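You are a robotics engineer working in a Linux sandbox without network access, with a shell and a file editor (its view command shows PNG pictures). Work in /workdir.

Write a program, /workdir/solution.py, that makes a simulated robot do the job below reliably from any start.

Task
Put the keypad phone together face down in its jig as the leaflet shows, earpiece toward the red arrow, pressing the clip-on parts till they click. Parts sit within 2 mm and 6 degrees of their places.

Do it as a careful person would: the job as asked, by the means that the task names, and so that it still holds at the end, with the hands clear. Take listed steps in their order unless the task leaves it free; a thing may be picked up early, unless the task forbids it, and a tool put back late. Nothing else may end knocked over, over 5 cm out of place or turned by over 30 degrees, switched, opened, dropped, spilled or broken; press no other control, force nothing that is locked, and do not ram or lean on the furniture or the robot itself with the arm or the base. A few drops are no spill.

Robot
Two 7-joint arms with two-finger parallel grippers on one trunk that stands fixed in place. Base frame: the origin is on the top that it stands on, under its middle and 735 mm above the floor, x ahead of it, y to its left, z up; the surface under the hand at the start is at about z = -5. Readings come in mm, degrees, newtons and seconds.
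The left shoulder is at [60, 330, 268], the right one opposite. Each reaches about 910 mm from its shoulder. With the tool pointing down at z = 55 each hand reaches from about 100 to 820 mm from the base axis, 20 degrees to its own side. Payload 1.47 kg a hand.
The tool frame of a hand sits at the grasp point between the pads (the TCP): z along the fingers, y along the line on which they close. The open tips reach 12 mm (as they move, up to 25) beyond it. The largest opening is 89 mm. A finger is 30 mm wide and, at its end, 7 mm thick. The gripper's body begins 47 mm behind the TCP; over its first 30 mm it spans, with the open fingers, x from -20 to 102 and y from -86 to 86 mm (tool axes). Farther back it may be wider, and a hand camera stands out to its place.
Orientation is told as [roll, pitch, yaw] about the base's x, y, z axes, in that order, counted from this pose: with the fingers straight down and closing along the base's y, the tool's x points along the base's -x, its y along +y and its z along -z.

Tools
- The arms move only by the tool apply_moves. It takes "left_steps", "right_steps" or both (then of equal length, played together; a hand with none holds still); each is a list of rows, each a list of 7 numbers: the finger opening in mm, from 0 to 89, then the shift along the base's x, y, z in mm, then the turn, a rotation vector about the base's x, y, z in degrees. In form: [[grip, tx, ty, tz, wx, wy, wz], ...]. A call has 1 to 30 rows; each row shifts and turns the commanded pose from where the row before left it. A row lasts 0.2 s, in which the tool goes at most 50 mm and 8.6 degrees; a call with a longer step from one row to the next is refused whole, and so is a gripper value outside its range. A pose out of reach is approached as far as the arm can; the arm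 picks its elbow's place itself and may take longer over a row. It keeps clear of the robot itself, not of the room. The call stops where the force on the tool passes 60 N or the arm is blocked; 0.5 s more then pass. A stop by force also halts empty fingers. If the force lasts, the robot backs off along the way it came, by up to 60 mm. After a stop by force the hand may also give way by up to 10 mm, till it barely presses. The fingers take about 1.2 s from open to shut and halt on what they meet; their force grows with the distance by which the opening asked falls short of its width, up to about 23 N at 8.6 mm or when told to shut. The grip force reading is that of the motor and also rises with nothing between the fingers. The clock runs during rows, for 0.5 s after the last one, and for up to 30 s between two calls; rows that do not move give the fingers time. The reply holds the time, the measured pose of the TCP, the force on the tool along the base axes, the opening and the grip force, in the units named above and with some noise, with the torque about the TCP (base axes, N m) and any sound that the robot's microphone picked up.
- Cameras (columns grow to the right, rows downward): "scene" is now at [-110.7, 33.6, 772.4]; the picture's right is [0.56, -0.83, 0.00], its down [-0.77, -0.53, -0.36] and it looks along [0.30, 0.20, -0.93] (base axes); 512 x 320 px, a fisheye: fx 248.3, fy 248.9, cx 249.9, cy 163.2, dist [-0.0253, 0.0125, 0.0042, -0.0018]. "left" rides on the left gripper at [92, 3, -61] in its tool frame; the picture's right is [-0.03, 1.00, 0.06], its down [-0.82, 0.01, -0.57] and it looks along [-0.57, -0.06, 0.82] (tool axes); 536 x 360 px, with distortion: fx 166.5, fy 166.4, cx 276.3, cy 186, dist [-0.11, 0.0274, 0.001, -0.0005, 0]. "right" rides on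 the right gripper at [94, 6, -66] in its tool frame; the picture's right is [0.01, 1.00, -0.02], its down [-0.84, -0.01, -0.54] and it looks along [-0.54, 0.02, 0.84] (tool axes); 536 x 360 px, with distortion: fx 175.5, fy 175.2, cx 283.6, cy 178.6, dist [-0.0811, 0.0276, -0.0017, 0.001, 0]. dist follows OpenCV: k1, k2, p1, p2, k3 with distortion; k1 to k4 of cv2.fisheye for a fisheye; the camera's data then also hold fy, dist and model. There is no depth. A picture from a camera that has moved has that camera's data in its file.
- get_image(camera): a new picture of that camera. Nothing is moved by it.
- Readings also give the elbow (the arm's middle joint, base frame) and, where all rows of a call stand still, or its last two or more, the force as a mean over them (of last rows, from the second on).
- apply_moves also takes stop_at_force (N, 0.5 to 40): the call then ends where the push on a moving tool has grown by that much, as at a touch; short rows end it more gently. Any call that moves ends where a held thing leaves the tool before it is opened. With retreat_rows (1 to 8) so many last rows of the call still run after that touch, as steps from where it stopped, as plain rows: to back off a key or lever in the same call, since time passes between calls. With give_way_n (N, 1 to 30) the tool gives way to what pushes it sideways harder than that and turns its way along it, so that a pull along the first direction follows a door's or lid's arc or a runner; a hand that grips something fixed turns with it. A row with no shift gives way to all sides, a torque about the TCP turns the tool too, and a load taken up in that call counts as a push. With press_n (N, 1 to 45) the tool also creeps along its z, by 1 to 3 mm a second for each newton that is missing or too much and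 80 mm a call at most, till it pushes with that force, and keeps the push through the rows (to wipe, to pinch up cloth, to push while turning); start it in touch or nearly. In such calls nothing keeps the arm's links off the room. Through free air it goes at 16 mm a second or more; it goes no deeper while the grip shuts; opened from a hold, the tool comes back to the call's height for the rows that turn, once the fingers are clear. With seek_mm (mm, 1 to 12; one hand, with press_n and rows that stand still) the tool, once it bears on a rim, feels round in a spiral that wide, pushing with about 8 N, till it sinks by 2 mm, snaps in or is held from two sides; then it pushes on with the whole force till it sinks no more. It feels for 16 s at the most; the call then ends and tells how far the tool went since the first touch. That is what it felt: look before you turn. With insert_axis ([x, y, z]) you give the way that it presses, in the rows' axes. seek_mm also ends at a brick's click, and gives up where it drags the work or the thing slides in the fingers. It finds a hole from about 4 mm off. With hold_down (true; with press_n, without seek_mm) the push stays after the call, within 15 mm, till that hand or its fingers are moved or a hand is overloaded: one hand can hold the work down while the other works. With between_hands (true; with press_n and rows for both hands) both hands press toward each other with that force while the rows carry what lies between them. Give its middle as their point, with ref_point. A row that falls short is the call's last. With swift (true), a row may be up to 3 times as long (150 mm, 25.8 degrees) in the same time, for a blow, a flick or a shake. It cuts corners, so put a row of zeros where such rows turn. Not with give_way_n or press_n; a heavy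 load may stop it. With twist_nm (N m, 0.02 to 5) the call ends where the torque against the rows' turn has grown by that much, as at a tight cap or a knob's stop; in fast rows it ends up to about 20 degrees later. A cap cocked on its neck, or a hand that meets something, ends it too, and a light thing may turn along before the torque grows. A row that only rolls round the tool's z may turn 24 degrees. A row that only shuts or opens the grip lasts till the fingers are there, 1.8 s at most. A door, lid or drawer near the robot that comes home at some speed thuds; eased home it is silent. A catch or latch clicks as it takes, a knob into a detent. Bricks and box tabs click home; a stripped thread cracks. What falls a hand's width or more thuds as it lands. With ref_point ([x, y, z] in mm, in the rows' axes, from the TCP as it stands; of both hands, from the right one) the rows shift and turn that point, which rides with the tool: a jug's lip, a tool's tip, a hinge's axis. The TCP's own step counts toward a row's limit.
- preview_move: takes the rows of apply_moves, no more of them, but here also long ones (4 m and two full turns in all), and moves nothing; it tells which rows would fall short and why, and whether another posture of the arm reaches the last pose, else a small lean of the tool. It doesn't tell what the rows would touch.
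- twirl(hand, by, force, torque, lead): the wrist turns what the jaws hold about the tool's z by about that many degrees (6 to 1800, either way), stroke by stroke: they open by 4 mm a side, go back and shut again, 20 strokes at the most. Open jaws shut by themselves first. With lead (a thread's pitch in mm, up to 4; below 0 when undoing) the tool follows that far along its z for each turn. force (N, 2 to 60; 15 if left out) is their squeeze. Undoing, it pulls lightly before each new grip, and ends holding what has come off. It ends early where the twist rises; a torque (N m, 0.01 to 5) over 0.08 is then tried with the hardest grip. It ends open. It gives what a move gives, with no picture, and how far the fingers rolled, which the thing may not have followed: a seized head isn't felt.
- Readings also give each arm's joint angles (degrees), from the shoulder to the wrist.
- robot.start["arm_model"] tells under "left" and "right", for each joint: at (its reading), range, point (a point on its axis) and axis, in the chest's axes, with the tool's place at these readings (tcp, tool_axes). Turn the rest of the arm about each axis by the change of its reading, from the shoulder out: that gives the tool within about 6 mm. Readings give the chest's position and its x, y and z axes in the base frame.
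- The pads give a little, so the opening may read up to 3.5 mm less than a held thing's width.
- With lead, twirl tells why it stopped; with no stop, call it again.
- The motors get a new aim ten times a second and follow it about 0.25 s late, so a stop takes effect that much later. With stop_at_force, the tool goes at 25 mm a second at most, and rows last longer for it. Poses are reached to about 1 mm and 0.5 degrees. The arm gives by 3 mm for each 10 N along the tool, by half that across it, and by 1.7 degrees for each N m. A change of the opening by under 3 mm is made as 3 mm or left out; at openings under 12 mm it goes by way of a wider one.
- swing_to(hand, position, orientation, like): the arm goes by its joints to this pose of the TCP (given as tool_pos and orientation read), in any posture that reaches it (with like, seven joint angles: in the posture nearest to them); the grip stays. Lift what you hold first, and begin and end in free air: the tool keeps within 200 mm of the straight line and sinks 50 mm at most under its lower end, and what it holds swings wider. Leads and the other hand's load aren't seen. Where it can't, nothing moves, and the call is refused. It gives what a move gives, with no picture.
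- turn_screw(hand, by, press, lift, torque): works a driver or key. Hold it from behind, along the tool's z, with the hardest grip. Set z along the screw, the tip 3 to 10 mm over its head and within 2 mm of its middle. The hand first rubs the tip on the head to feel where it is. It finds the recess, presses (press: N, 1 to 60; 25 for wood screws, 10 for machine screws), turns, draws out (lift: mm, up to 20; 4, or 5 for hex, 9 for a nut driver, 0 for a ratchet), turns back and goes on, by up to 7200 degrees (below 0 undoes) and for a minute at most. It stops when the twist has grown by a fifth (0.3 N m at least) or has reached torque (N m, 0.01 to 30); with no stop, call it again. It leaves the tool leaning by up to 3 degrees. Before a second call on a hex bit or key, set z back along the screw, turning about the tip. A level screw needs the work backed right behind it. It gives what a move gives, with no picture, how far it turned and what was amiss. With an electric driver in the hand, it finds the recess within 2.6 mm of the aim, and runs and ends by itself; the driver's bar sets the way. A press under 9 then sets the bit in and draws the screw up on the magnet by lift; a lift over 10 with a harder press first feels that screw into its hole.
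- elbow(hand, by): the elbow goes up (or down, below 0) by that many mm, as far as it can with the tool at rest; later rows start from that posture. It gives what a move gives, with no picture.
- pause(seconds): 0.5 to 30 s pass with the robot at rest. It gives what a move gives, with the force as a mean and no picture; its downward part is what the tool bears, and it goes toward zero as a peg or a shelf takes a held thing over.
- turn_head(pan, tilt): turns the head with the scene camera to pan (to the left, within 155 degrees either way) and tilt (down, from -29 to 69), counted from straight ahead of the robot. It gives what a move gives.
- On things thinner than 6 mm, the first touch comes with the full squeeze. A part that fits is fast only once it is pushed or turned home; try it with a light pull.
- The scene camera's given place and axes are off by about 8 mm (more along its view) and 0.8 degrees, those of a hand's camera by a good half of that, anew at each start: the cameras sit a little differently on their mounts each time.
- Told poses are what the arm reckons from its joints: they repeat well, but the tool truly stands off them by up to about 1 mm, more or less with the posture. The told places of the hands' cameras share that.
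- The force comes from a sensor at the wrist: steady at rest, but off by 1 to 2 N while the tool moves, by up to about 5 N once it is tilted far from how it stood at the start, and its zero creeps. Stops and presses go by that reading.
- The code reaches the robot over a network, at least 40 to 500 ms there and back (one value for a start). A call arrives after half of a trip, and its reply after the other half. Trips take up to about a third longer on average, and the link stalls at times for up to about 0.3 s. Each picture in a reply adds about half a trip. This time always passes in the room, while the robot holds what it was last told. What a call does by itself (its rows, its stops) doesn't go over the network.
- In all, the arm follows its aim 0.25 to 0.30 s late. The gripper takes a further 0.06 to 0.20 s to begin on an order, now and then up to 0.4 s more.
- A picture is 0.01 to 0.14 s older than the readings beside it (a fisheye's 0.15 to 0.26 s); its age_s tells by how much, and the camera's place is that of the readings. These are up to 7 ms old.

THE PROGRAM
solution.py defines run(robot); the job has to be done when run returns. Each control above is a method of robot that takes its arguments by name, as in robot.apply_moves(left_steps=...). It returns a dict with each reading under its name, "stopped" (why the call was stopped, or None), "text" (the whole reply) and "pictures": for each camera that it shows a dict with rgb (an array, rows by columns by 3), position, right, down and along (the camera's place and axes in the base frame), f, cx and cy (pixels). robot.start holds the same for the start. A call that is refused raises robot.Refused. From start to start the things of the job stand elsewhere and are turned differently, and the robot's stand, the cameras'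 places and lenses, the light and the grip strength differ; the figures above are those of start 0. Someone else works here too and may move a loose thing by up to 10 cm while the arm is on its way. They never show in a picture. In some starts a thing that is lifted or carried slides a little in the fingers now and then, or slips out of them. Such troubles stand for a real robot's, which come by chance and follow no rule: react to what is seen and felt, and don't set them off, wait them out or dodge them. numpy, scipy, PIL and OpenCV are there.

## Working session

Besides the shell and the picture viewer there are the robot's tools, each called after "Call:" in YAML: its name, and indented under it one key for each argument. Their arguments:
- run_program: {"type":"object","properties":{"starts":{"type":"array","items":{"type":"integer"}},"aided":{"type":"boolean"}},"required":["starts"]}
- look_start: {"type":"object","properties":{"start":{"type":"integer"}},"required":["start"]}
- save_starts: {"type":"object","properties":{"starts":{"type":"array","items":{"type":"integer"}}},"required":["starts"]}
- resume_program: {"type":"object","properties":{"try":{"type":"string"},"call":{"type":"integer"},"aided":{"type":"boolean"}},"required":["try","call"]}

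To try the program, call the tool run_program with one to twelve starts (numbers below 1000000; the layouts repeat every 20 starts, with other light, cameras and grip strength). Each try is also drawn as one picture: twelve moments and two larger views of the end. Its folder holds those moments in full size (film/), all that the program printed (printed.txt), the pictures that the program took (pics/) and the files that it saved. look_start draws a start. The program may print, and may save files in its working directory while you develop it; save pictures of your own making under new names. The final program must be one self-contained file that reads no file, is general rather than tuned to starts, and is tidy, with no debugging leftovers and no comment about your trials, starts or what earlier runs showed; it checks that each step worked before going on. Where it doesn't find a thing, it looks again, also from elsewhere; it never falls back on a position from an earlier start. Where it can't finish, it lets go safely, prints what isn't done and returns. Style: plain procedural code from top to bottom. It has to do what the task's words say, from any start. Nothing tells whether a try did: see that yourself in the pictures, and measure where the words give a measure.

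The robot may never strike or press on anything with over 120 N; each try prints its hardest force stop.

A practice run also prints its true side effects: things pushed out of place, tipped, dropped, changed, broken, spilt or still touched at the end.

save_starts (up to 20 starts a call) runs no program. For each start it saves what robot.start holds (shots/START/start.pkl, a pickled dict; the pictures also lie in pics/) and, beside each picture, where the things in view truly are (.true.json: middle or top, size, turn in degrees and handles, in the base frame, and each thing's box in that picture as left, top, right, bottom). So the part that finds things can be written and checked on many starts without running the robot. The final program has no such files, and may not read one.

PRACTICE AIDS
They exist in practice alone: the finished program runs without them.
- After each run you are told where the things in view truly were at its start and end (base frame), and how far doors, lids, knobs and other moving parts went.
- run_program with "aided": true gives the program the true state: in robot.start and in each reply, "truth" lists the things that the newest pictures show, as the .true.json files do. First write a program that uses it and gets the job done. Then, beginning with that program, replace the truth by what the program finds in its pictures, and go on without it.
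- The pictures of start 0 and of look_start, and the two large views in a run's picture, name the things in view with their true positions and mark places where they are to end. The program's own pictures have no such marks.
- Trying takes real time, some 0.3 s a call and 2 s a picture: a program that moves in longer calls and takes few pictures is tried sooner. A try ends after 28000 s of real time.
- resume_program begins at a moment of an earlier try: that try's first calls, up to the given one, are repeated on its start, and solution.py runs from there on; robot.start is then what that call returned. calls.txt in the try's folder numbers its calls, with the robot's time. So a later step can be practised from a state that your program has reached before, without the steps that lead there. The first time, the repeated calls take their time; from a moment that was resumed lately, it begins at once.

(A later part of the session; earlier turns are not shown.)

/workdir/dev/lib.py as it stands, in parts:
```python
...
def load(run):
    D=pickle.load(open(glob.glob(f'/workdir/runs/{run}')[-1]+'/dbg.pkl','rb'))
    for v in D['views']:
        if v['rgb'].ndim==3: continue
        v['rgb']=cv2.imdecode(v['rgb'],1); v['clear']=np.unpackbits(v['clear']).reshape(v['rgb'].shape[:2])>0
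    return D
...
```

```bash
cd /workdir; cp solution.py dev/final_064.py; ls runs/064_start711; ls runs/064_start711/pics | wc -l; ls runs/064_start711/pics | tail -6; f=$(ls runs/064_start711/pics/*.json | tail -1); cat $f | head -c 700; echo; ls runs/064_start711/film; grep -c get_image runs/064_start711/calls.txt
```

```text
calls.txt
film
film.png
pics
printed.txt
solution.py
332
969_right.json
969_right.png
981_right.json
981_right.png
983_right.json
983_right.png
{"position": [241.7, -21.6, 143.0], "right": [-0.0613, 0.9979, 0.0246], "down": [0.8738, 0.0417, 0.4845], "along": [0.4824, 0.0512, -0.8745], "f": 160.6, "cx": 279.8, "cy": 181.9, "fy": 160.8, "dist": [-0.1016, 0.0208, 0.0002, -0.0004, 0], "model": "radial", "age_s": 0.036}
00_0s.png
01_38s.png
02_91s.png
03_132s.png
04_263s.png
05_362s.png
06_561s.png
07_802s.png
08_993s.png
09_1164s.png
10_1432s.png
11_1590s.png
163
```

View /workdir/runs/064_start711/film.png

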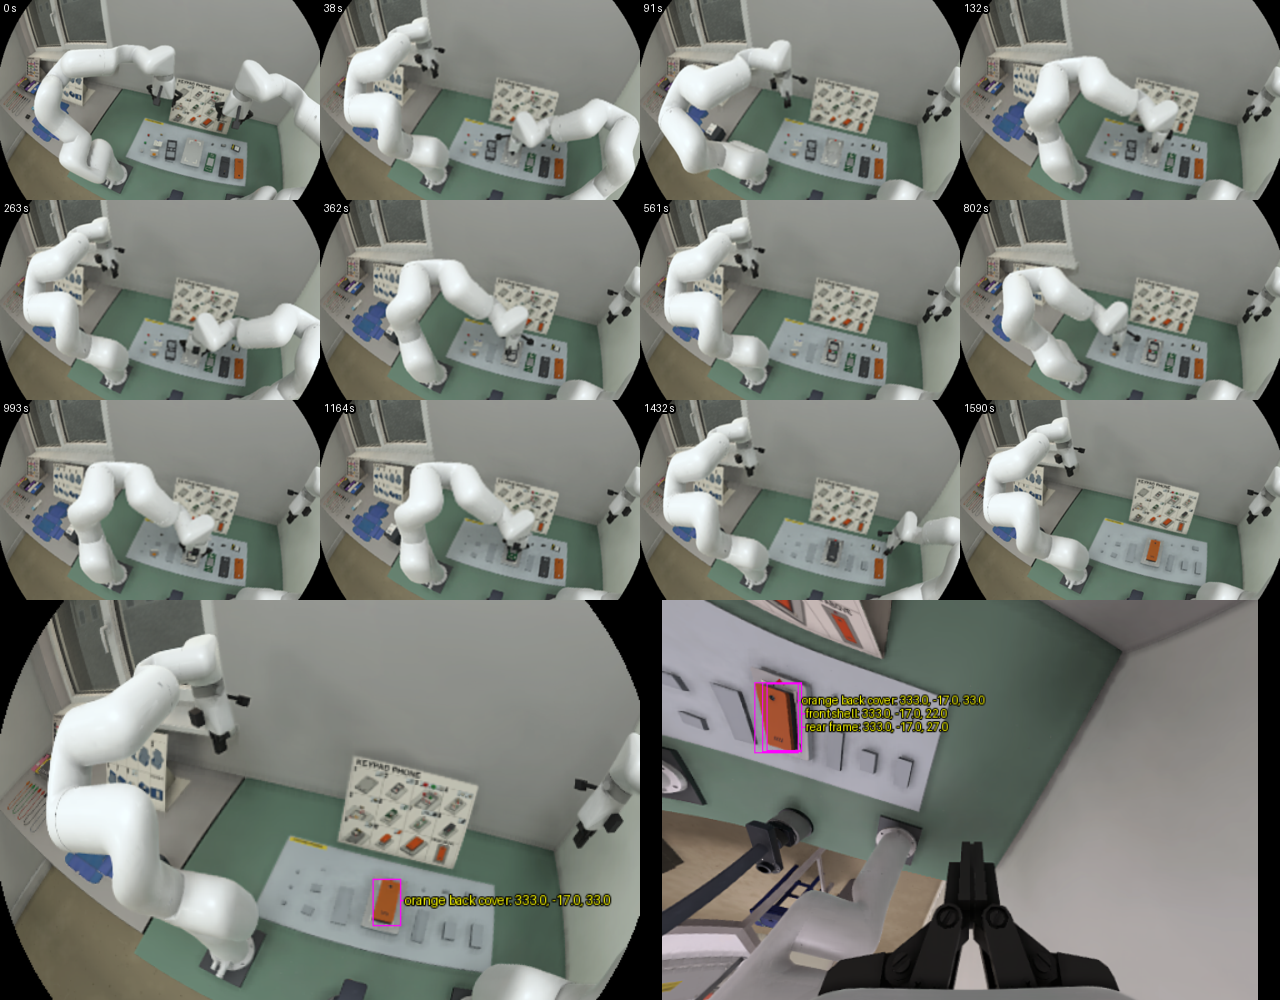

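```bash
cd /workdir && cmp solution.py dev/final_064.py && echo same && ls runs | tail -15 && ls runs/064_start711 && ls runs/064_start711/pics | wc -l && cat runs/064_start711/printed.txt && head -30 runs/064_start711/calls.txt && ls shots | head -100 | tr '\n' ' '
```

```text
same
063_start614
063_start615
063_start619
064_start700
064_start702
064_start703
064_start704
064_start705
064_start706
064_start707
064_start709
064_start711
064_start716
064_start717
064_start718
calls.txt
film
film.png
pics
printed.txt
solution.py
332
The front shell is in place.
The red call key is in place.
The green call key is in place.
round menu key: the round menu key is nowhere to be seen
The round menu key is in place.
The keypad is in place.
The display is in place.
The earpiece is in place.
The circuit board is in place.
The ringer speaker has clicked home.
The camera has clicked home.
The rear frame has clicked home.
The battery has clicked home.
The back cover has clicked home.
The phone is put together.
1 2.9 s apply_moves
2 3.8 s apply_moves
3 5.7 s swing_to
4 6.9 s apply_moves
5 9.8 s apply_moves
6 13.0 s apply_moves
7 16.0 s apply_moves
8 16.9 s apply_moves
9 18.4 s swing_to
10 19.6 s apply_moves
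11 21.5 s apply_moves
12 23.4 s apply_moves
13 24.3 s apply_moves
14 25.8 s swing_to
15 26.9 s apply_moves
16 28.7 s apply_moves
17 28.9 s get_image
18 32.5 s apply_moves
19 33.6 s apply_moves
20 37.3 s apply_moves
21 38.3 s apply_moves
22 40.2 s apply_moves
23 41.5 s apply_moves
24 43.0 s apply_moves
25 44.4 s apply_moves
26 45.5 s apply_moves
27 45.7 s get_image
28 47.5 s apply_moves
29 47.7 s get_image
30 51.5 s apply_moves
0 1 10 11 12 13 14 15 16 17 18 19 2 20 21 22 23 24 25 26 27 28 29 3 30 31 32 33 34 35 36 37 38 39 4 40 41 42 43 44 45 46 47 48 49 5 50 51 52 53 54 55 56 57 58 59 6 7 8 9 
```

```bash
cd /workdir && sed -n 1,200p solution.py
```

```text
"""Assemble the keypad phone face down in its jig, in the order of the leaflet."""
from itertools import product

import cv2
import numpy as np
from scipy import fft
from scipy.spatial import cKDTree
from scipy.spatial.transform import Rotation


# ---------------------------------------------------------------- shapes of the parts
# A part's frame: x across the phone, y toward the earpiece, z up from the part's foot (mm).

COLOURS = {
    "board": (118, 120, 123), "metal": (170, 170, 170), "white": (210, 207, 195), "grey": (148, 148, 148),
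    "case": (62, 62, 66), "ridge": (68, 68, 72), "black": (38, 38, 38), "hole": (35, 35, 35),
    "red": (150, 48, 56), "green": (55, 115, 65), "circuit": (50, 74, 56), "orange": (200, 85, 35),
    "amber": (180, 110, 35), "gold": (195, 150, 55), "yellow": (190, 150, 35), "blue": (45, 80, 160),
}
PAINTS = list(COLOURS)
HIDDEN, PALE, OWN = 1, 3 * PAINTS.index("case"), 3 * len(PAINTS)
WALL_SHADE = 0.6
PALETTE, FLAT_PALETTE = (np.array([np.multiply(colour, shade) for colour in 2 * list(COLOURS.values())
                                   for shade in (1, wall, wall)], np.float32) for wall in (WALL_SHADE, 0.85))


def outline(width, length, radius=0.0, x=0.0, y=0.0):
    """Counter-clockwise rounded rectangle, in short pieces so that a lens may bend its sides."""
    corners = []
    for quarter, (sx, sy) in enumerate([(1, 1), (-1, 1), (-1, -1), (1, -1)]):
        for angle in np.radians(90 * quarter + np.linspace(0, 90, 7 if radius else 1)):
            corners.append((x + sx * (width / 2 - radius) + radius * np.cos(angle),
                            y + sy * (length / 2 - radius) + radius * np.sin(angle)))
    corners = np.array(corners)
    return np.concatenate([np.linspace(a, b, int(np.ceil(np.linalg.norm(b - a) / 8 - 1e-6)), endpoint=False)
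                           for a, b in zip(corners, np.roll(corners, -1, 0))])


def circle(radius, x=0.0, y=0.0):
    return outline(2 * radius, 2 * radius, radius, x, y)


def solid(colour, foot, top, *rings, holes=()):
    """Upright prisms over the rings; with foot == top they are flat prints."""
    rings = [*rings, *(hole[::-1] for hole in holes)]
    ends = np.cumsum([len(ring) for ring in rings])
    following = np.concatenate([np.roll(indices, -1) for indices in np.split(np.arange(ends[-1]), ends[:-1])])
    return {"paint": PAINTS.index(colour), "foot": foot, "top": top,
            "points": np.concatenate(rings), "following": following, "breaks": ends[:-1]}


def edge_points(shape):
    """Points along the edges of a shape, 2 mm apart at most."""
    points = [(*(a + (b - a) * share), z)
              for part in shape for a, b in zip(part["points"], part["points"][part["following"]])
              for share in np.arange(0, 1, 2 / np.linalg.norm(b - a)) for z in {part["foot"], part["top"]}]
    return np.array(points)


def top_points(shape):
    """Points all over the tops of a shape, 4 mm apart."""
    points = []
    for part in shape:
        inside = np.zeros((200, 200), np.uint8)
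        cv2.fillPoly(inside, np.split(np.round(part["points"] + 100).astype(np.int32), part["breaks"]), 1)
        points.append(np.insert(np.argwhere(cv2.erode(inside, None)[::4, ::4].T) * 4.0 - 100, 2, part["top"], 1))
    return np.concatenate(points)


def jig_corner(sx, sy):
    ring = np.array([(28.6, 46.2), (33.7, 46.2), (33.7, 57), (33.7, 68.7), (23, 68.7), (12.2, 68.7),
                     (12.2, 63.6), (28.6, 63.6)]) * (sx, sy)
    return ring[::sx * sy]


PLATE, PEDESTAL, PHONE_TOP = 16, 8, 37
POSTS = [(-19, 55.7), (19, 55.7), (0, -56.5)]
SHAPES = {
    "jig": [
        solid("metal", 0, PLATE, outline(102.8, 170.8, 5.7)),
        solid("red", 16.2, 16.2, np.array([(-7.8, 73.1), (7.8, 73.1), (0, 83.1)])),
        solid("white", 16, 19, *(jig_corner(sx, sy) for sx in (-1, 1) for sy in (-1, 1)))],
    "front shell": [
        solid("case", 0, 2, outline(56, 126, 5),
              holes=[outline(43, 35, y=28.1), outline(40, 33, y=-33.5), circle(8, y=-4),
                     outline(10, 9, x=-17.5, y=-4), outline(10, 9, x=17.5, y=-4)]),
        solid("ridge", 2, 4, outline(56, 126, 5), outline(19.8, 10.8, y=55),
              holes=[outline(52, 122, 3), outline(17.2, 8.2, y=55)]),
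        solid("ridge", 2, 10.5, *(circle(1.7, *post) for post in POSTS))],
    "red call key": [solid("red", 0, 2.4, outline(9, 8, 1)), solid("red", 2.4, 7.7, outline(13, 12, 1))],
    "green call key": [solid("green", 0, 2.4, outline(9, 8, 1)), solid("green", 2.4, 7.7, outline(13, 12, 1))],
    "round menu key": [
        solid("grey", 0, 2.4, circle(7.5)), solid("grey", 2.4, 7.7, circle(9.5)), solid("black", 7.9, 7.9, circle(2))],
    "keypad": [
        solid("white", 0, 2.4, outline(39, 32, 1)),
        solid("white", 2.4, 7.7, outline(46, 38, 1)),
        solid("black", 7.9, 7.9, *(circle(1.6, 12.6 * i, 3.8 * j) for i in (-1, 0, 1) for j in (-3, -1, 1, 3))),
        solid("blue", 7.9, 7.9, outline(40, 2.5, y=16.75))],
    "display": [
        solid("black", 0, 2.4, outline(42, 34)),
        solid("metal", 2.4, 7.7, outline(45.8, 39.8, 0.5)),
        solid("white", 7.9, 7.9, outline(42, 10, y=13)),
        solid("amber", 7.9, 7.9, outline(18, 14.4, y=-12.2))],
    "earpiece": [solid("black", 0, 5.3, outline(16, 7, 0.8)), solid("gold", 5.6, 5.6, outline(12.3, 5))],
    "circuit board": [
        solid("circuit", 0, 1.6, outline(50, 120, 3), holes=[circle(2.5, *post) for post in POSTS]),
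        solid("metal", 1.6, 3.2, outline(36, 48, y=2.1)),
        solid("white", 1.6, 3.6, outline(15.8, 15.8, y=45.2), outline(33.8, 17.8, y=-42),
              holes=[outline(13, 13, y=45.2), outline(31, 15, y=-42)])],
    "ringer speaker": [
        solid("black", 0, 5.3, outline(29.8, 13.8, 0.8)), solid("metal", 5.6, 5.6, outline(24.3, 10, 4.2))],
    "camera": [
        solid("black", 0, 5.4, outline(12, 12, 0.6)), solid("metal", 5.4, 6, circle(4.3)),
        solid("hole", 6.1, 6.1, circle(2.9))],
    "rear frame": [
        solid("case", 0, 7.8, outline(56, 126, 5)),
        solid("gold", 8.1, 8.1, *(outline(2.5, 4.5, x=x, y=28.2) for x in (-4, 0, 4))),
        solid("ridge", 7.8, 10.8, *(outline(1.5, 9, x=x, y=y) for x in (-20.3, 20.3) for y in (-22.9, 27.1))),
        solid("ridge", 7.8, 13.2, outline(51, 28.9, 3, y=46.05), outline(51, 33.1, 3, y=-43.95)),
        solid("hole", 13.25, 13.25, circle(4.8, y=45.2))],
    "battery": [
        solid("black", 0, 6, outline(38, 58, 1.3)),
        solid("white", 6.2, 6.2, outline(30.3, 29.4, y=-7.2)),
        solid("yellow", 6.2, 6.2, outline(36.4, 5.3, y=20.8)),
        solid("gold", 6.2, 6.2, *(outline(2.7, 3.7, x=x, y=26.5) for x in (-4, 0, 4)))],
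    "back cover": [
        solid("orange", 0, 8, outline(56, 126, 5)),
        solid("hole", 8.05, 8.05, circle(5, y=45.2)),
        solid("black", 8.2, 8.2, *(outline(1.2, 10, x=3 * i, y=-42) for i in range(-3, 4)))],
}
EDGES = {name: edge_points(shape) for name, shape in SHAPES.items()}
SIZES = {name: points.max(0) * (2, 2, 1) for name, points in EDGES.items()}
SURFACES = {name: np.concatenate([EDGES[name], top_points(shape)]) for name, shape in SHAPES.items()}

# ---------------------------------------------------------------- poses and projection

def pose(position=(0, 0, 0), turn=(0, 0, 0)):
    """4 x 4 pose from a position and a rotation vector in degrees."""
    matrix = np.eye(4)
    matrix[:3, :3] = Rotation.from_rotvec(turn, degrees=True).as_matrix()
    matrix[:3, 3] = position
    return matrix


def level_pose(position, yaw):
    return pose(position, (0, 0, yaw))


def moved(frame, step):
    """The frame after a shift and a turn (six numbers) along its own axes."""
    return frame @ pose(step[:3], step[3:])


def between(frame, other):
    """The six numbers that move the frame to the other one."""
    step = np.linalg.solve(frame, other)
    return np.r_[step[:3, 3], Rotation.from_matrix(step[:3, :3]).as_rotvec(degrees=True)]


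def placed(frame, points):
    return np.asarray(points, float) @ frame[:3, :3].T + frame[:3, 3]


def at_height(points, z):
    return np.column_stack([points, np.broadcast_to(z, len(points))])


def wrapped(angle):
    return (angle + 180) % 360 - 180


def yaw_of(frame):
    return np.degrees(np.arctan2(-frame[0, 1], frame[1, 1]))


def tilt_of(frame):
    return np.degrees(np.arccos(min(1.0, abs(frame[2, 2]))))


def middle_of(name, frame):
    return placed(frame, (0, 0, SIZES[name][2] / 2))


def is_small(name):
    return SIZES[name].max() < 35


def lens(view, points):
    """Pixels of points given in the camera's frame."""
    depth = np.maximum(points[..., 2], 0.3 * np.hypot(points[..., 0], points[..., 1]) + 1e-6)
    x, y, k = points[..., 0] / depth, points[..., 1] / depth, view["dist"]
    r2 = x * x + y * y
    if view["model"] == "fisheye":
        angle = np.arctan(np.sqrt(r2))
        gain = angle * np.polyval([*k[3::-1], 1], angle ** 2) / np.sqrt(r2 + 1e-12)
        u, v = x * gain, y * gain
    else:
        edge = np.minimum(r2, 1.7 * (view["cx"] ** 2 + view["cy"] ** 2) / view["f"] ** 2)
        gain = np.polyval([k[4], k[1], k[0], 1], edge)
        u = x * gain + 2 * k[2] * x * y + k[3] * (r2 + 2 * x * x)
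```

```bash
cd /workdir && ls runs/064_start711/pics | head -20 && cat runs/064_start711/pics/$(ls runs/064_start711/pics | grep json | sed -n 40p) && ls shots/11 shots/11/pics && python3 -c "
import json
d=json.load(open('shots/11/pics/000_scene.true.json'))
print(json.dumps(d)[:3000])
"; ls dev | head -100 | tr '\n' ' '
```

```text
000_left.json
000_left.png
000_right.json
000_right.png
000_scene.json
000_scene.png
021_right.json
021_right.png
034_right.json
034_right.png
036_right.json
036_right.png
039_right.json
039_right.png
041_right.json
041_right.png
044_right.json
044_right.png
046_right.json
046_right.png
{"position": [337.8, -107.8, 138.7], "right": [-0.9943, -0.1073, 0.0044], "down": [-0.091, 0.8634, 0.4962], "along": [-0.057, 0.493, -0.8681], "f": 167.0, "cx": 274.9, "cy": 174.8, "fy": 166.9, "dist": [-0.0741, 0.0244, 0.0004, -0.0008, 0], "model": "radial", "age_s": 0.046}shots/11:
pics
start.pkl

shots/11/pics:
000_left.json
000_left.png
000_left.true.json
000_right.json
000_right.png
000_right.true.json
000_scene.json
000_scene.png
000_scene.true.json
{"time_s": 0.0, "things": [{"name": "front shell", "centre": [308.0, 104.0, 14.0], "size": [56.0, 126.0, 11.0], "yaw": 101.0, "tilt": 0, "foot_top_z": [8.0, 19.0], "box": [274, 117, 298, 151]}, {"name": "display", "centre": [259.0, 186.0, 12.0], "size": [46.0, 40.0, 8.0], "yaw": -75.0, "tilt": 0, "foot_top_z": [8.0, 16.0], "box": [250, 127, 266, 140]}, {"name": "keypad", "centre": [322.0, 187.0, 12.0], "size": [46.0, 38.0, 8.0], "yaw": -83.0, "tilt": 0, "foot_top_z": [8.0, 16.0], "box": [258, 114, 274, 126]}, {"name": "round menu key", "centre": [245.0, 256.0, 12.0], "size": [19.0, 19.0, 8.0], "yaw": -88.0, "tilt": 0, "foot_top_z": [8.0, 16.0]}, {"name": "green call key", "centre": [300.0, 258.0, 12.0], "size":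 [13.0, 12.0, 8.0], "yaw": -88.0, "tilt": 0, "foot_top_z": [8.0, 16.0]}, {"name": "red call key", "centre": [355.0, 259.0, 12.0], "size": [13.0, 12.0, 8.0], "yaw": -88.0, "tilt": 0, "foot_top_z": [8.0, 16.0]}, {"name": "earpiece", "centre": [385.0, 189.0, 11.0], "size": [16.0, 7.0, 6.0], "yaw": 77.0, "tilt": 0, "foot_top_z": [8.0, 14.0]}, {"name": "green circuit board", "centre": [298.0, -129.0, 10.0], "size": [50.0, 120.0, 4.0], "yaw": -92.0, "tilt": 0, "foot_top_z": [8.0, 12.0], "box": [332, 148, 356, 184]}, {"name": "camera", "centre": [416.0, -122.0, 11.0], "size": [12.0, 12.0, 6.0], "yaw": -113.0, "tilt": 0, "foot_top_z": [8.0, 14.0]}, {"name": "ringer speaker", "centre": [427.0, -191.0, 11.0], "size": [30.0, 14.0, 6.0], "yaw": -83.0, "tilt": 0, "foot_top_z": [8.0, 14.0]}, {"name": "rear frame", "centre": [289.0, -216.0, 15.0], "size": [56.0, 126.0, 14.0], "yaw": 91.0, "tilt": 0, "foot_top_z": [8.0, 21.0], "box": [353, 159, 377, 198]}, {"name": "small battery", "centre": [427.0, -274.0, 11.0], "size": [38.0, 58.0, 6.0], "yaw": -11.0, "tilt": 0, "foot_top_z": [8.0, 14.0], "box": [380, 144, 396, 161]}, {"name": "orange back cover", "centre": [297.0, -308.0, 12.0], "size": [56.0, 126.0, 8.0], "yaw": 96.0, "tilt": 0, "foot_top_z": [8.0, 17.0], "box": [378, 169, 397, 208]}, {"name": "keypad phone leaflet", "centre": [606.0, -8.0, 115.0], "size": [390.0, 179.0, 246.0], "yaw": -88.0, "tilt": 0, "foot_top_z": [-8.0, 238.0], "box": [284, 18, 415, 129]}, {"name": "phone jig", "centre": [333.0, -16.0, 10.0], "size": [104.0, 172.0, 19.0], "yaw": -88.0, "tilt": 0, "foot_top_z": [0.0, 19.0], "box": [297, 117, 341, 170]}, {"name": "keypad phone parts board", "centre": [338.0, -16.0, 4.0], "size": [700.0, 300.0, 23.0], "yaw": -88.0, "tilt": 0, "foot_top_z": [-8.0, 15.0], "box": [211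, 78, 405, 227]}]}
base.py cal0.py debug.py dims.py drop.py e1.py e2.py e3.py e4.py e5.py e6.py ed.py ev.py evset.py final_064.py geo.py jl.py jv.py lg.py lib.py lint.py lp.py mkset.py mont.py orth.py res.py s52.pkl spot.py sum.py sv.py svy.py t1.py t10.py t11.py t2.py t3.py t4.py t5.py tab.py tab.txt tab2.py 
```

```bash
cd /workdir && sed -n 1380,1795p solution.py
```

```text
    name, held = cell["load"]
    cell["places"][name], cell["load"] = hand_pose(cell, hand) @ held, None
    set_grip(cell, hand, opening_of(cell, hand) + slack)
    under, over = (raised(cell["aim"][hand], by) for by in (-5, SIZES[name][2] + 8))
    move(cell, hand, over, 25)
    if is_small(name) and clings(cell, hand, name, held, slack / 2):
        lower(cell, hand, under, 8)
        move(cell, hand, over, 25)


def pitch_to_right(held):
    """The hand's turn about its jaws' axis that sets the held part upright, from -45 to 315 degrees."""
    return (np.degrees(np.arctan2(-held[0, 2], held[2, 2])) + 45) % 360 - 45


def misgiving(cell, tool):
    """What speaks against a pose of the hand that is like others at which the fingers met something."""
    return sum(40 * (bump[:3, 1] @ tool[:3, 1]) ** 2 * np.exp(-np.linalg.norm(bump[:3, 3] - tool[:3, 3]) / 25)
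               for bump in cell["bumps"])


def rough_grasps(cell, name, frame):
    """Ways to take a part however it lies, the best first: (cost, hand, the hand's pose, width, depth of the grip)."""
    heights, options = height_map(cell, name, 1, pedestals=STEPS[name]["thin"]), []
    crowded = [height_map(cell, name, margin, pedestals=True) for margin in (2, 8)]
    for turn in range(0, 360, 30 if is_small(name) else 90):
        axis = (frame @ level_pose((0, 0, 0), turn))[:3, 0]
        width = np.ptp(placed(frame, EDGES[name]) @ axis)
        if width > 70 or abs(axis[2]) > 0.65:
            continue
        over = (level_pose(middle_of(name, frame), np.degrees(np.arctan2(-axis[0], axis[1])))
                @ pose(turn=(np.degrees(np.arcsin(axis[2])), 0, 0)))
        pitch = pitch_to_right(np.linalg.solve(over, frame))
        over = over @ pose(turn=(0, -10 * (pitch > 135), 0))
        body, fingers = placed(np.linalg.solve(over, frame), EDGES[name]), hand_points(width + SPARE - 3)
        body = body[abs(body[:, 1]) > width / 2 - 1]
        for shift in np.linspace(-1, 1, 13) * (body[:, 0].max() + 10) * (0.3 if STEPS[name]["squeeze"] else 1):
            sides = body[abs(body[:, 0] - shift) < 14, 2]
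            depth = max(np.ptp(sides), 3) + 1
            tool = over @ pose((shift, 0, sides.max() - depth + tip_reach(width)))
            lift = max(0, 0.4 - clearance(heights, tool, fingers))
            tool, depth = tool @ pose((0, 0, lift)), depth - lift
            cost = (8 * max(3 - depth, 0) + 100 * (depth < 2 + 0.4 * STEPS[name]["thin"]) + 15 * abs(axis[2])
                    + abs(shift + 10 * (pitch > 45)) / 4 + 30 * (pitch > 225) + misgiving(cell, tool)
                    + 45 * (turn % min(STEPS[name]["repeats"], 90) > 0)
                    + sum(12 * (clearance(crowd, tool, fingers) < -2.5) for crowd in crowded))
            options += [(cost + strain(cell, hand, tool) + 15 * (hand != cell["working"]), hand, tool, width, depth)
                        for hand in SIDES]
    return sorted((option for option in options if option[0] < 100), key=lambda option: option[0])


def resting_pose(cell, hand):
    """The hand's pose that lays a thin load on its pedestal, any other on a free spot, as nearly upright as can be."""
    name, held = cell["load"]
    points = loaded_points(cell, hand)
    crowded = [height_map(cell, name, margin, pedestals=True) for margin in (5, 12, 22)]
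    lean = pose(turn=(0, np.clip(pitch_to_right(held), -15, 65) if pitch_to_right(held) < 225 else 0, 0))
    turn = level_pose((0, 0, 0), yaw_of(cell["bench"]) + 90 + 90 * SIDES[hand]) @ lean
    foot = np.r_[middle_of(name, turn @ held)[:2], placed(turn, points)[:, 2].min()]
    spots = placed(at_level(cell["bench"], cell["floor"]), list(product(range(-280, 281, 10), (100, -125), [0])))
    options = [(7 * -sum(clearance(crowd, tool, points) for crowd in crowded) + 2 * max(200 - tool[0, 3], 0), tool)
               for tool in (pose(spot - foot) @ turn for spot in spots)]
    if STEPS[name]["thin"] and held[2, 2] > 0.9:
        home = *cell["pedestals"][name].mean(0)[:2], cell["floor"] + PEDESTAL
        options += [(-20, level_pose(home, yaw_of(cell["bench"]) + yaw) @ np.linalg.inv(held)) for yaw in (0, 180)]

    def cost(extra, tool):
        tried = sum(np.linalg.norm(tool[:2, 3] - spot) < 50 for spot in cell["spots"])
        too_near = reach_of(hand, tool[:3, 3]) < 6 * tilt_of(tool)
        return (extra + strain(cell, hand, tool) + 10 * tried ** 2 + 100 * too_near
                + np.linalg.norm(between(cell["aim"][hand], tool)) / 20)

    return min(options, key=lambda option: cost(*option))[1]


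def set_down(cell, hand, goal, unseen=PEDESTAL):
    cell["spots"].append(goal[:2, 3])
    carry(cell, hand, level_pose(goal[:3, 3], yaw_of(goal)), unseen)
    carry(cell, hand, goal, unseen)
    lower(cell, hand, raised(goal, -4 - PEDESTAL), 8)
    release(cell, hand)


def pushes(cell, name):
    """Ways to push a part to where the fingers have more room: (cost, hand, the hand's pose, direction, length)."""
    frame, heights = cell["places"][name], height_map(cell, name, 1, pedestals=True)
    bulk, fingers = cv2.erode(height_map(cell, name, 2, pedestals=True), np.ones((5, 5))), hand_points(0)
    for way, length in product(level_pose(middle_of(name, frame), yaw_of(frame)) @ turns_about_z(45), (8, 20, 45, 90)):
        body = placed(np.linalg.solve(way, frame), EDGES[name])
        back = body[body[:, 1] < body[:, 1].min() + 2]
        shifts = [pose(step * way[:3, 1]) for step in np.linspace(0, length, 10)]
        room = [min(0, clearance(bulk, shift @ frame, EDGES[name])) for shift in shifts]
        outcome = min((grasp[0] for grasp in rough_grasps(cell, name, shifts[-1] @ frame)), default=100)
        for aside in (-12, 0, 12):
            tool = way @ pose((aside, body[:, 1].min() - 9, body[:, 2].min() + tip_reach(0)))
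            lift = max(0, *(0.5 - clearance(heights, shift @ tool, fingers) for shift in shifts))
            depth = back[:, 2].max() - body[:, 2].min() - lift
            cost = (outcome + 60 * max(2 - depth, 0) + 30 * (room[0] - min(room)) + (length + abs(aside)) / 4
                    + misgiving(cell, tool))
            for hand, start in product(SIDES, (tool @ level_pose((0, 0, lift), yaw) for yaw in (0, 180))):
                yield cost + strain(cell, hand, start) + 15 * (hand != cell["working"]), hand, start, way[:3, 1], length


def push(cell, name):
    """Push a part with the shut fingers, the best way that there is."""
    _, hand, start, way, length = min(pushes(cell, name), key=lambda option: option[0])
    use(cell, hand)
    cell["grip"][hand] = 0
    cell["bumps"].append(start)
    hop(cell, hand, raised(start, 20))
    lower(cell, hand, start)
    move(cell, hand, pose((length + 1.5) * way) @ cell["aim"][hand], 10, touch=4)
    cell["places"][name] = pose((hand_pose(cell, hand) - start)[:3, 3] * (1, 1, 0)) @ cell["places"][name]
    move(cell, hand, pose(-2 * way) @ cell["aim"][hand], 10)
    move(cell, hand, raised(cell["aim"][hand], 20), 25)


def slide_back(cell, name):
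    """Drag a thin part toward its pedestal under the shut fingers.

    Where it juts over the jig they bear on that edge, which levers the other one up onto the pedestal.
    """
    hand, frame, jig, width = cell["working"], cell["places"][name], cell["places"]["jig"], SIZES[name][0]
    home = cell["pedestals"][name].mean(0)
    outward = jig[:3, 0] * np.sign(jig[:3, 0] @ (home - jig[:3, 3]))
    inner, spot, outer = sorted(placed(frame, np.outer((-0.5, 0, 0.5), (width, 0, 0))), key=lambda edge: edge @ outward)
    jut, way = (SIZES["jig"][0] / 2 - (inner - jig[:3, 3]) @ outward) / frame[2, 2], (home - spot) * (1, 1, 0)
    stops, sunk = [way * min(1, 28 / np.linalg.norm(way))], outer[2] < cell["floor"] + PEDESTAL - 2
    if jut > (3 if sunk else 8):
        spot, stops = inner + 4 * (jut > 15) * outward, [-4 * outward, min(jut - 2.5, 45) * outward]
    elif sunk and jut > -4:
        stops = [-10 * outward]
    over = min((level_pose(spot + (0, 0, 15 + tip_reach(0)), yaw_of(frame) + jaws) for jaws in (90, 270)),
               key=lambda tool: strain(cell, hand, tool))
    cell["grip"][hand], cell["places"][name] = 0, pose(stops[-1]) @ frame
    cell["handled"].add(name)
    hop(cell, hand, over)
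    move(cell, hand, at_level(over, cell["floor"] + tip_reach(0)), 6, touch=3)
    start = cell["aim"][hand]
    for stop in stops:
        path = path_to(cell, hand, cell["aim"][hand], at_level(pose(stop) @ start, cell["aim"][hand][2, 3]), 10)[:26]
        play(cell, hand, [cell["aim"][hand]] * 3 + path + path[-1:] * 2, press_n=3)
    move(cell, hand, raised(cell["aim"][hand], 20), 15)


def square_up(cell, name):
    """Twist the open fingers about a part that they take below its foot, till it is in line with its pedestal.

    Tells whether this was needed and there was room for it.
    """
    hand, jaws, frame = choose_grasp(cell, name, [cell["working"]])
    skew, opening = wrapped(2 * (yaw_of(frame) - yaw_of(cell["bench"]))) / 2, width_across(name, jaws) + 12
    if not (STEPS[name]["tips"] < 0 and on_pedestal(cell, name) and 7 < abs(skew) < 25):
        return False
    turns = np.linspace(skew / 2, skew + 18 * np.sign(skew), 10)
    path = [frame @ level_pose((0, 0, -1), -turn) @ grasp_on(name, jaws) for turn in turns]
    heights, fingers = height_map(cell, name, 1), hand_points(opening)
    if any(clearance(heights, tool, fingers) < 0 or strain(cell, hand, tool) + misgiving(cell, tool) >= 100
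           for tool in path):
        return False
    cell["grip"][hand] = opening
    cell["handled"].add(name)
    cell["bumps"].append(path[0])
    hop(cell, hand, raised(path[0], 14))
    if lower(cell, hand, path[0]) < 1.5:
        follow(cell, hand, path[1:] + path[-1:] + path[:5:-1], touch=4)
        cell["places"][name] = frame @ level_pose((0, 0, 0), -skew)
    move(cell, hand, raised(cell["aim"][hand], 14), 25)
    return True


def lay_out(cell, name):
    """Take a part that lies askew, overturned or hemmed in, and lay it down where it is free."""
    for _ in range(4):
        grasps = rough_grasps(cell, name, cell["places"][name])
        if not grasps:
            break
        _, hand, tool, width, depth = grasps[0]
        use(cell, hand)
        if grip(cell, hand, name, tool, width, max(depth - 1.5 - STEPS[name]["thin"], 0.8)):
            return set_down(cell, hand, resting_pose(cell, hand))
    if STEPS[name]["thin"]:
        slide_back(cell, name)
    else:
        push(cell, name)


# ---------------------------------------------------------------- putting a part in

HARDEST_PRESS = 48


def seat_of(cell, name):
    host = STEPS[name]["host"]
    host_seat = STEPS[host]["seat"] if host in STEPS else np.eye(4)
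    return cell["places"]["jig"] @ cell["seated"].get(host, host_seat) @ np.linalg.solve(host_seat, STEPS[name]["seat"])


def sight(cell, hand):
    """Measure in one picture the seat and how the load sits in the hand."""
    (name, held), tool = cell["load"], hand_pose(cell, hand)
    views = [take_view(cell, hand)]
    if not track_jig(cell, views, 0.1, [(name, tool @ held)]):
        raise Trouble("the jig has been moved")
    firm = fit(views, name, tool @ held, (0.1, 0.1, 0.05, 0.2, 0.2, 0.05), assembly(cell), (1, 1, 1))
    # One picture hardly tells how far off a small load is, so it is taken to have slid the shortest way.
    slid = fit(views, name, firm, (*[SIZES[name].max() / 40] * 3, 2, 2, 0.1), assembly(cell), (3, 2, 2, 1, 1, 1))
    scores = [agreement(views, name, frame, assembly(cell)) for frame in (firm, slid)]
    frame = slid if scores[1] > max(scores[0], LIKELY) + 0.12 else firm if scores[0] > 0.45 else tool @ held
    cell["load"] = name, np.linalg.solve(tool, frame)


def insert(cell, hand):
    """Dab the load on its seat till it sinks in, each time where the opening most likely is."""
    name, held = cell["load"]
    step, goal = STEPS[name], seat_of(cell, name) @ np.linalg.inv(held)
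    if np.linalg.norm(between(cell["aim"][hand], goal)) < 7:
        lift_load(cell, hand, at_level(cell["aim"][hand], goal[2, 3] + step["depth"] + 3))
    else:
        for lead in sorted({step["lead"], 0}, reverse=True):
            carry(cell, hand, pose(lead * cell["places"]["jig"][:3, 1]) @ goal)
        lower(cell, hand, raised(goal, step["depth"] + 3))
    sight(cell, hand)
    goal = seat_of(cell, name) @ np.linalg.inv(cell["load"][1])
    # Clips, or fingers that land on the shell's rim, stop a part short: then only the aim tells that it is right.
    fingers = hand_points(opening_of(cell, hand) + 2)
    stop = np.clip(-clearance(height_map(cell, name, 1), goal, fingers), 1.5 * step["clips"], 3)
    offsets = np.stack(np.meshgrid(*[np.linspace(-3, 3, 61)] * 2), -1)
    chances = (1 + ((offsets / (0.7, 0.5)) ** 2).sum(2)) ** -1.5
    for dab in range(12):
        best = offsets.reshape(-1, 2)[cv2.GaussianBlur(chances, (0, 0), 3.5).argmax()]
        aim = raised(goal @ level_pose((*best, 0), (0, 0, 0.25, -0.25)[dab % 4]), step["depth"] + 3)
        follow(cell, hand, [raised(cell["aim"][hand], 2), at_level(aim, max(aim[2, 3], cell["aim"][hand][2, 3] + 1))])
        move(cell, hand, at_level(aim, goal[2, 3] - 2), 3, touch=2.5)
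        reached = between(goal, hand_pose(cell, hand))
        centred = reached[2] < stop + 0.8 and np.abs(reached[:2]).max() < 0.4 + 0.05 * dab
        if cell["clicks"] or centred or reached[2] < 0.45 * step["depth"]:
            return
        inside = 1 / (1 + np.exp((np.abs(offsets - reached[:2]) - 0.4) / 0.08))
        chances *= 1 - 0.9 * inside.prod(2) * (reached[2] > stop + 0.8)


def press(cell, hand):
    """Press down harder and harder, giving way to the sides, till there is a click."""
    for _ in range(30):
        force = force_on(cell, hand)
        if cell["clicks"] or force[2] > HARDEST_PRESS:
            break
        move(cell, hand, pose((*0.15 * force[:2], -1.5)) @ cell["aim"][hand], 4)


def rub(cell, hand):
    """Move a part that rests on the rim of its seat round and round under the finger tips, so that it drops in."""
    start = cell["aim"][hand]
    path = [pose(turn[:3, 0] * radius) @ start for radius in (1.2, 1.9) for turn in turns_about_z(36)]
    play(cell, hand, [start] * 5 + path + [start] * 2, press_n=2)


def pat_home(cell, hand, name):
    """Feel the height of a part at its seat, and press or rub it in where needed. Tells whether it is home."""
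    step = STEPS[name]
    spot, limit = (*np.divide(step["shift"], 4), step["pat"] + tip_reach(0)), 0.9 + 0.25 * step["thin"]
    spots = [seat_of(cell, name) @ level_pose(spot, yaw) for yaw in (0, 180)]
    goal = min(spots, key=lambda spot: strain(cell, hand, spot) + abs(between(cell["aim"][hand], spot)[5]) / 60)
    cell["grip"][hand] = 0
    hop(cell, hand, raised(goal, 10))
    move(cell, hand, raised(goal, -3), 5, touch=4)
    if step["clips"] and not cell["clicks"]:
        press(cell, hand)
        move(cell, hand, raised(goal, 5), 15)
        move(cell, hand, raised(goal, -3), 5, touch=4)
    elif is_small(name) and not step["clips"] and limit <= between(goal, hand_pose(cell, hand))[2] < 3.5:
        rub(cell, hand)
    excess = between(goal, hand_pose(cell, hand))[2]
    move(cell, hand, raised(goal, 10), 15)
    return -1.5 < excess < limit or (step["clips"] and cell["clicks"] > 0)


def sits(cell, name):
    """Whether the part was seen lying in its seat."""
    misses = [np.abs(between(seat_of(cell, name), frame)) for frame in like_poses(name, cell["places"][name])]
    return any(np.all(miss < np.multiply((1.5, 1.5, 3.5, 9, 9, 5), 3 if cell["clicks"] else 1)) for miss in misses)


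def free_hand(cell):
    """Put down what the working hand still holds, or open it where it has lost its load."""
    hand, (name, held) = cell["working"], cell["load"]
    if "left the tool" in cell["reading"]["text"] or opening_of(cell, hand) < cell["width"] - 3:
        release(cell, hand)
    else:
        # By now the jig may stand anywhere but on a pedestal.
        origin = cell["places"][name] @ np.linalg.inv(held)
        back = on_pedestal(cell, name) and strain(cell, hand, origin) < 100
        set_down(cell, hand, origin if back else resting_pose(cell, hand), PHONE_TOP)


def uncover(cell, name):
    """Move a large part under which the missing one may lie: one that is off its pedestal, later any hollow one."""
    large = [other for other in pending(cell) if other != name and SIZES[other][1] > 100]
    for other in sorted(large, key=cell["suspects"].count):
        cell["suspects"].append(other)
        locate(cell, other)
        if not on_pedestal(cell, other) or (STEPS[other]["hollow"] and cell["suspects"].count(other) > 1):
            cell["strays"].add(other)
            return lay_out(cell, other)


def fish(cell, name):
    """Feel in its seat for a small part that has vanished on its way in: on its side, it may not show there."""
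    cell["places"][name], cell["insertions"] = seat_of(cell, name), 0
    hand, jaws, _ = choose_grasp(cell, name)
    check_jig(cell, hand, jaws)
    seat = cell["places"][name] = seat_of(cell, name)
    if grip(cell, hand, name, seat @ grasp_on(name, jaws), width_across(name, jaws), 3, STEPS[name]["slack"]):
        set_down(cell, hand, resting_pose(cell, hand))


def pending(cell):
    return [name for name in STEPS if name not in cell["seated"]]


def work_on(cell, name):
    """Look at a part and take the next step toward its seat. Tells whether another part's turn has come."""
    try:
        locate(cell, name)
    except Missing:
        if cell["insertions"] and is_small(name):
            fish(cell, name)
        else:
            uncover(cell, name)
        raise
    hand = cell["working"]
    check_seats(cell, name)
    if pending(cell)[0] != name:
        return True
    if square_up(cell, name):
        return False
    if sits(cell, name) and pat_home(cell, hand, name):
        frame = min(like_poses(name, cell["places"][name]), key=lambda like: abs(between(seat_of(cell, name), like)[5]))
        cell["seated"][name] = at_level(np.linalg.solve(cell["places"]["jig"], frame), STEPS[name]["seat"][2, 3])
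        cell["decoys"].append(cell["pedestals"][name])
        print(f"The {name} has clicked home." if cell["clicks"] else f"The {name} is in place.")
    elif cell["insertions"] < 3 and pick(cell, name):
        cell["clicks"], cell["insertions"] = 0, cell["insertions"] + 1
        insert(cell, hand)
        release(cell, hand, STEPS[name]["slack"])
    else:
        cell["checked"], cell["insertions"] = None, 0
        lay_out(cell, name)
    return name in cell["seated"]


def persist(cell, label, attempts, action, *arguments):
    """Repeat an action, freeing the hand after each trouble, till it tells that it has worked.

    Pictures that show nothing to fit a shape to (a ValueError) count as a trouble too.
    """
    for _ in range(attempts):
        try:
            if cell["load"]:
                free_hand(cell)
            if action(cell, *arguments):
                return
        except (Trouble, ValueError, cell["robot"].Refused) as trouble:
            print(f"{label}: {trouble}")
            cell["checked"] = None
    raise Trouble(f"{label}: no success in {attempts} attempts")


# ---------------------------------------------------------------- the job

def look_round(cell):
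    """Calibrate the cameras of both hands and note where the parts lie."""
    views = []
    for hand in ("right", "left"):
        if hand not in cell["mount"]:
            calibrate(cell, hand)
        cell.setdefault("bench", cell["places"]["jig"])
        views += sweep(cell, hand, True)
    survey(cell, views, STEPS)
    return True


def withdraw(cell):
    """Take both hands clear of the bench."""
    for hand in hands_in_turn(cell):
        park(cell, hand)
    return True


def run(robot):
    cell = {
        # The arms: the last reply, the hand at work, what it holds, how wide that is, and the clicks heard.
        "robot": robot, "reading": robot.start, "grip": dict.fromkeys(SIDES, 89), "working": None, "load": None,
        "width": 0, "clicks": 0, "insertions": 0,
        # The cameras, the board's height as each arm reckons it, and the hand that has measured the jig last.
        "mount": {}, "blur": dict.fromkeys(SIDES, 0.9), "floor": TABLE_Z + 8, "floors": {}, "checked": None,
        # Where things lie on the bench, the parts whose pedestals may be elsewhere, and where parts sit in the jig.
        "places": {}, "pedestals": {}, "strays": set(), "seated": {"jig": np.eye(4)},
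        # What has been tried: spots to lay parts on, poses out of reach or blocked, and misleading sights.
        "spots": [], "barred": [], "bumps": [], "decoys": [], "suspects": [], "sought": set(), "handled": set()}
    cell["aim"] = {hand: hand_pose(cell, hand) for hand in SIDES}
    try:
        persist(cell, "parking", 3, withdraw)
        persist(cell, "looking round", 4, look_round)
        for _ in range(2 * len(STEPS)):
            for name in pending(cell)[:1]:
                cell["clicks"] = cell["insertions"] = 0
                persist(cell, name, 24, work_on, name)
    except Trouble as trouble:
        print(f"Giving up ({trouble}).")
    print("Not put in: " + ", ".join(pending(cell)) if pending(cell) else "The phone is put together.")
    try:
        persist(cell, "parking", 3, withdraw)
    except Trouble:
        print("The hands could not be taken clear.")
```

Call:
save_starts:
  starts: [700,702,703,704,705,706,707,709,711,716,717,718]

```text
shots/700: start.pkl, pics/000_scene.true.json, pics/000_right.true.json, pics/000_left.true.json
shots/702: start.pkl, pics/000_scene.true.json, pics/000_right.true.json, pics/000_left.true.json
shots/703: start.pkl, pics/000_scene.true.json, pics/000_right.true.json, pics/000_left.true.json
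shots/704: start.pkl, pics/000_scene.true.json, pics/000_right.true.json, pics/000_left.true.json
shots/705: start.pkl, pics/000_scene.true.json, pics/000_right.true.json, pics/000_left.true.json
shots/706: start.pkl, pics/000_scene.true.json, pics/000_right.true.json, pics/000_left.true.json
shots/707: start.pkl, pics/000_scene.true.json, pics/000_right.true.json, pics/000_left.true.json
shots/709: start.pkl, pics/000_scene.true.json, pics/000_right.true.json, pics/000_left.true.json
shots/711: start.pkl, pics/000_scene.true.json, pics/000_right.true.json, pics/000_left.true.json
shots/716: start.pkl, pics/000_scene.true.json, pics/000_right.true.json, pics/000_left.true.json
shots/717: start.pkl, pics/000_scene.true.json, pics/000_right.true.json, pics/000_left.true.json
shots/718: start.pkl, pics/000_scene.true.json, pics/000_right.true.json, pics/000_left.true.json
```

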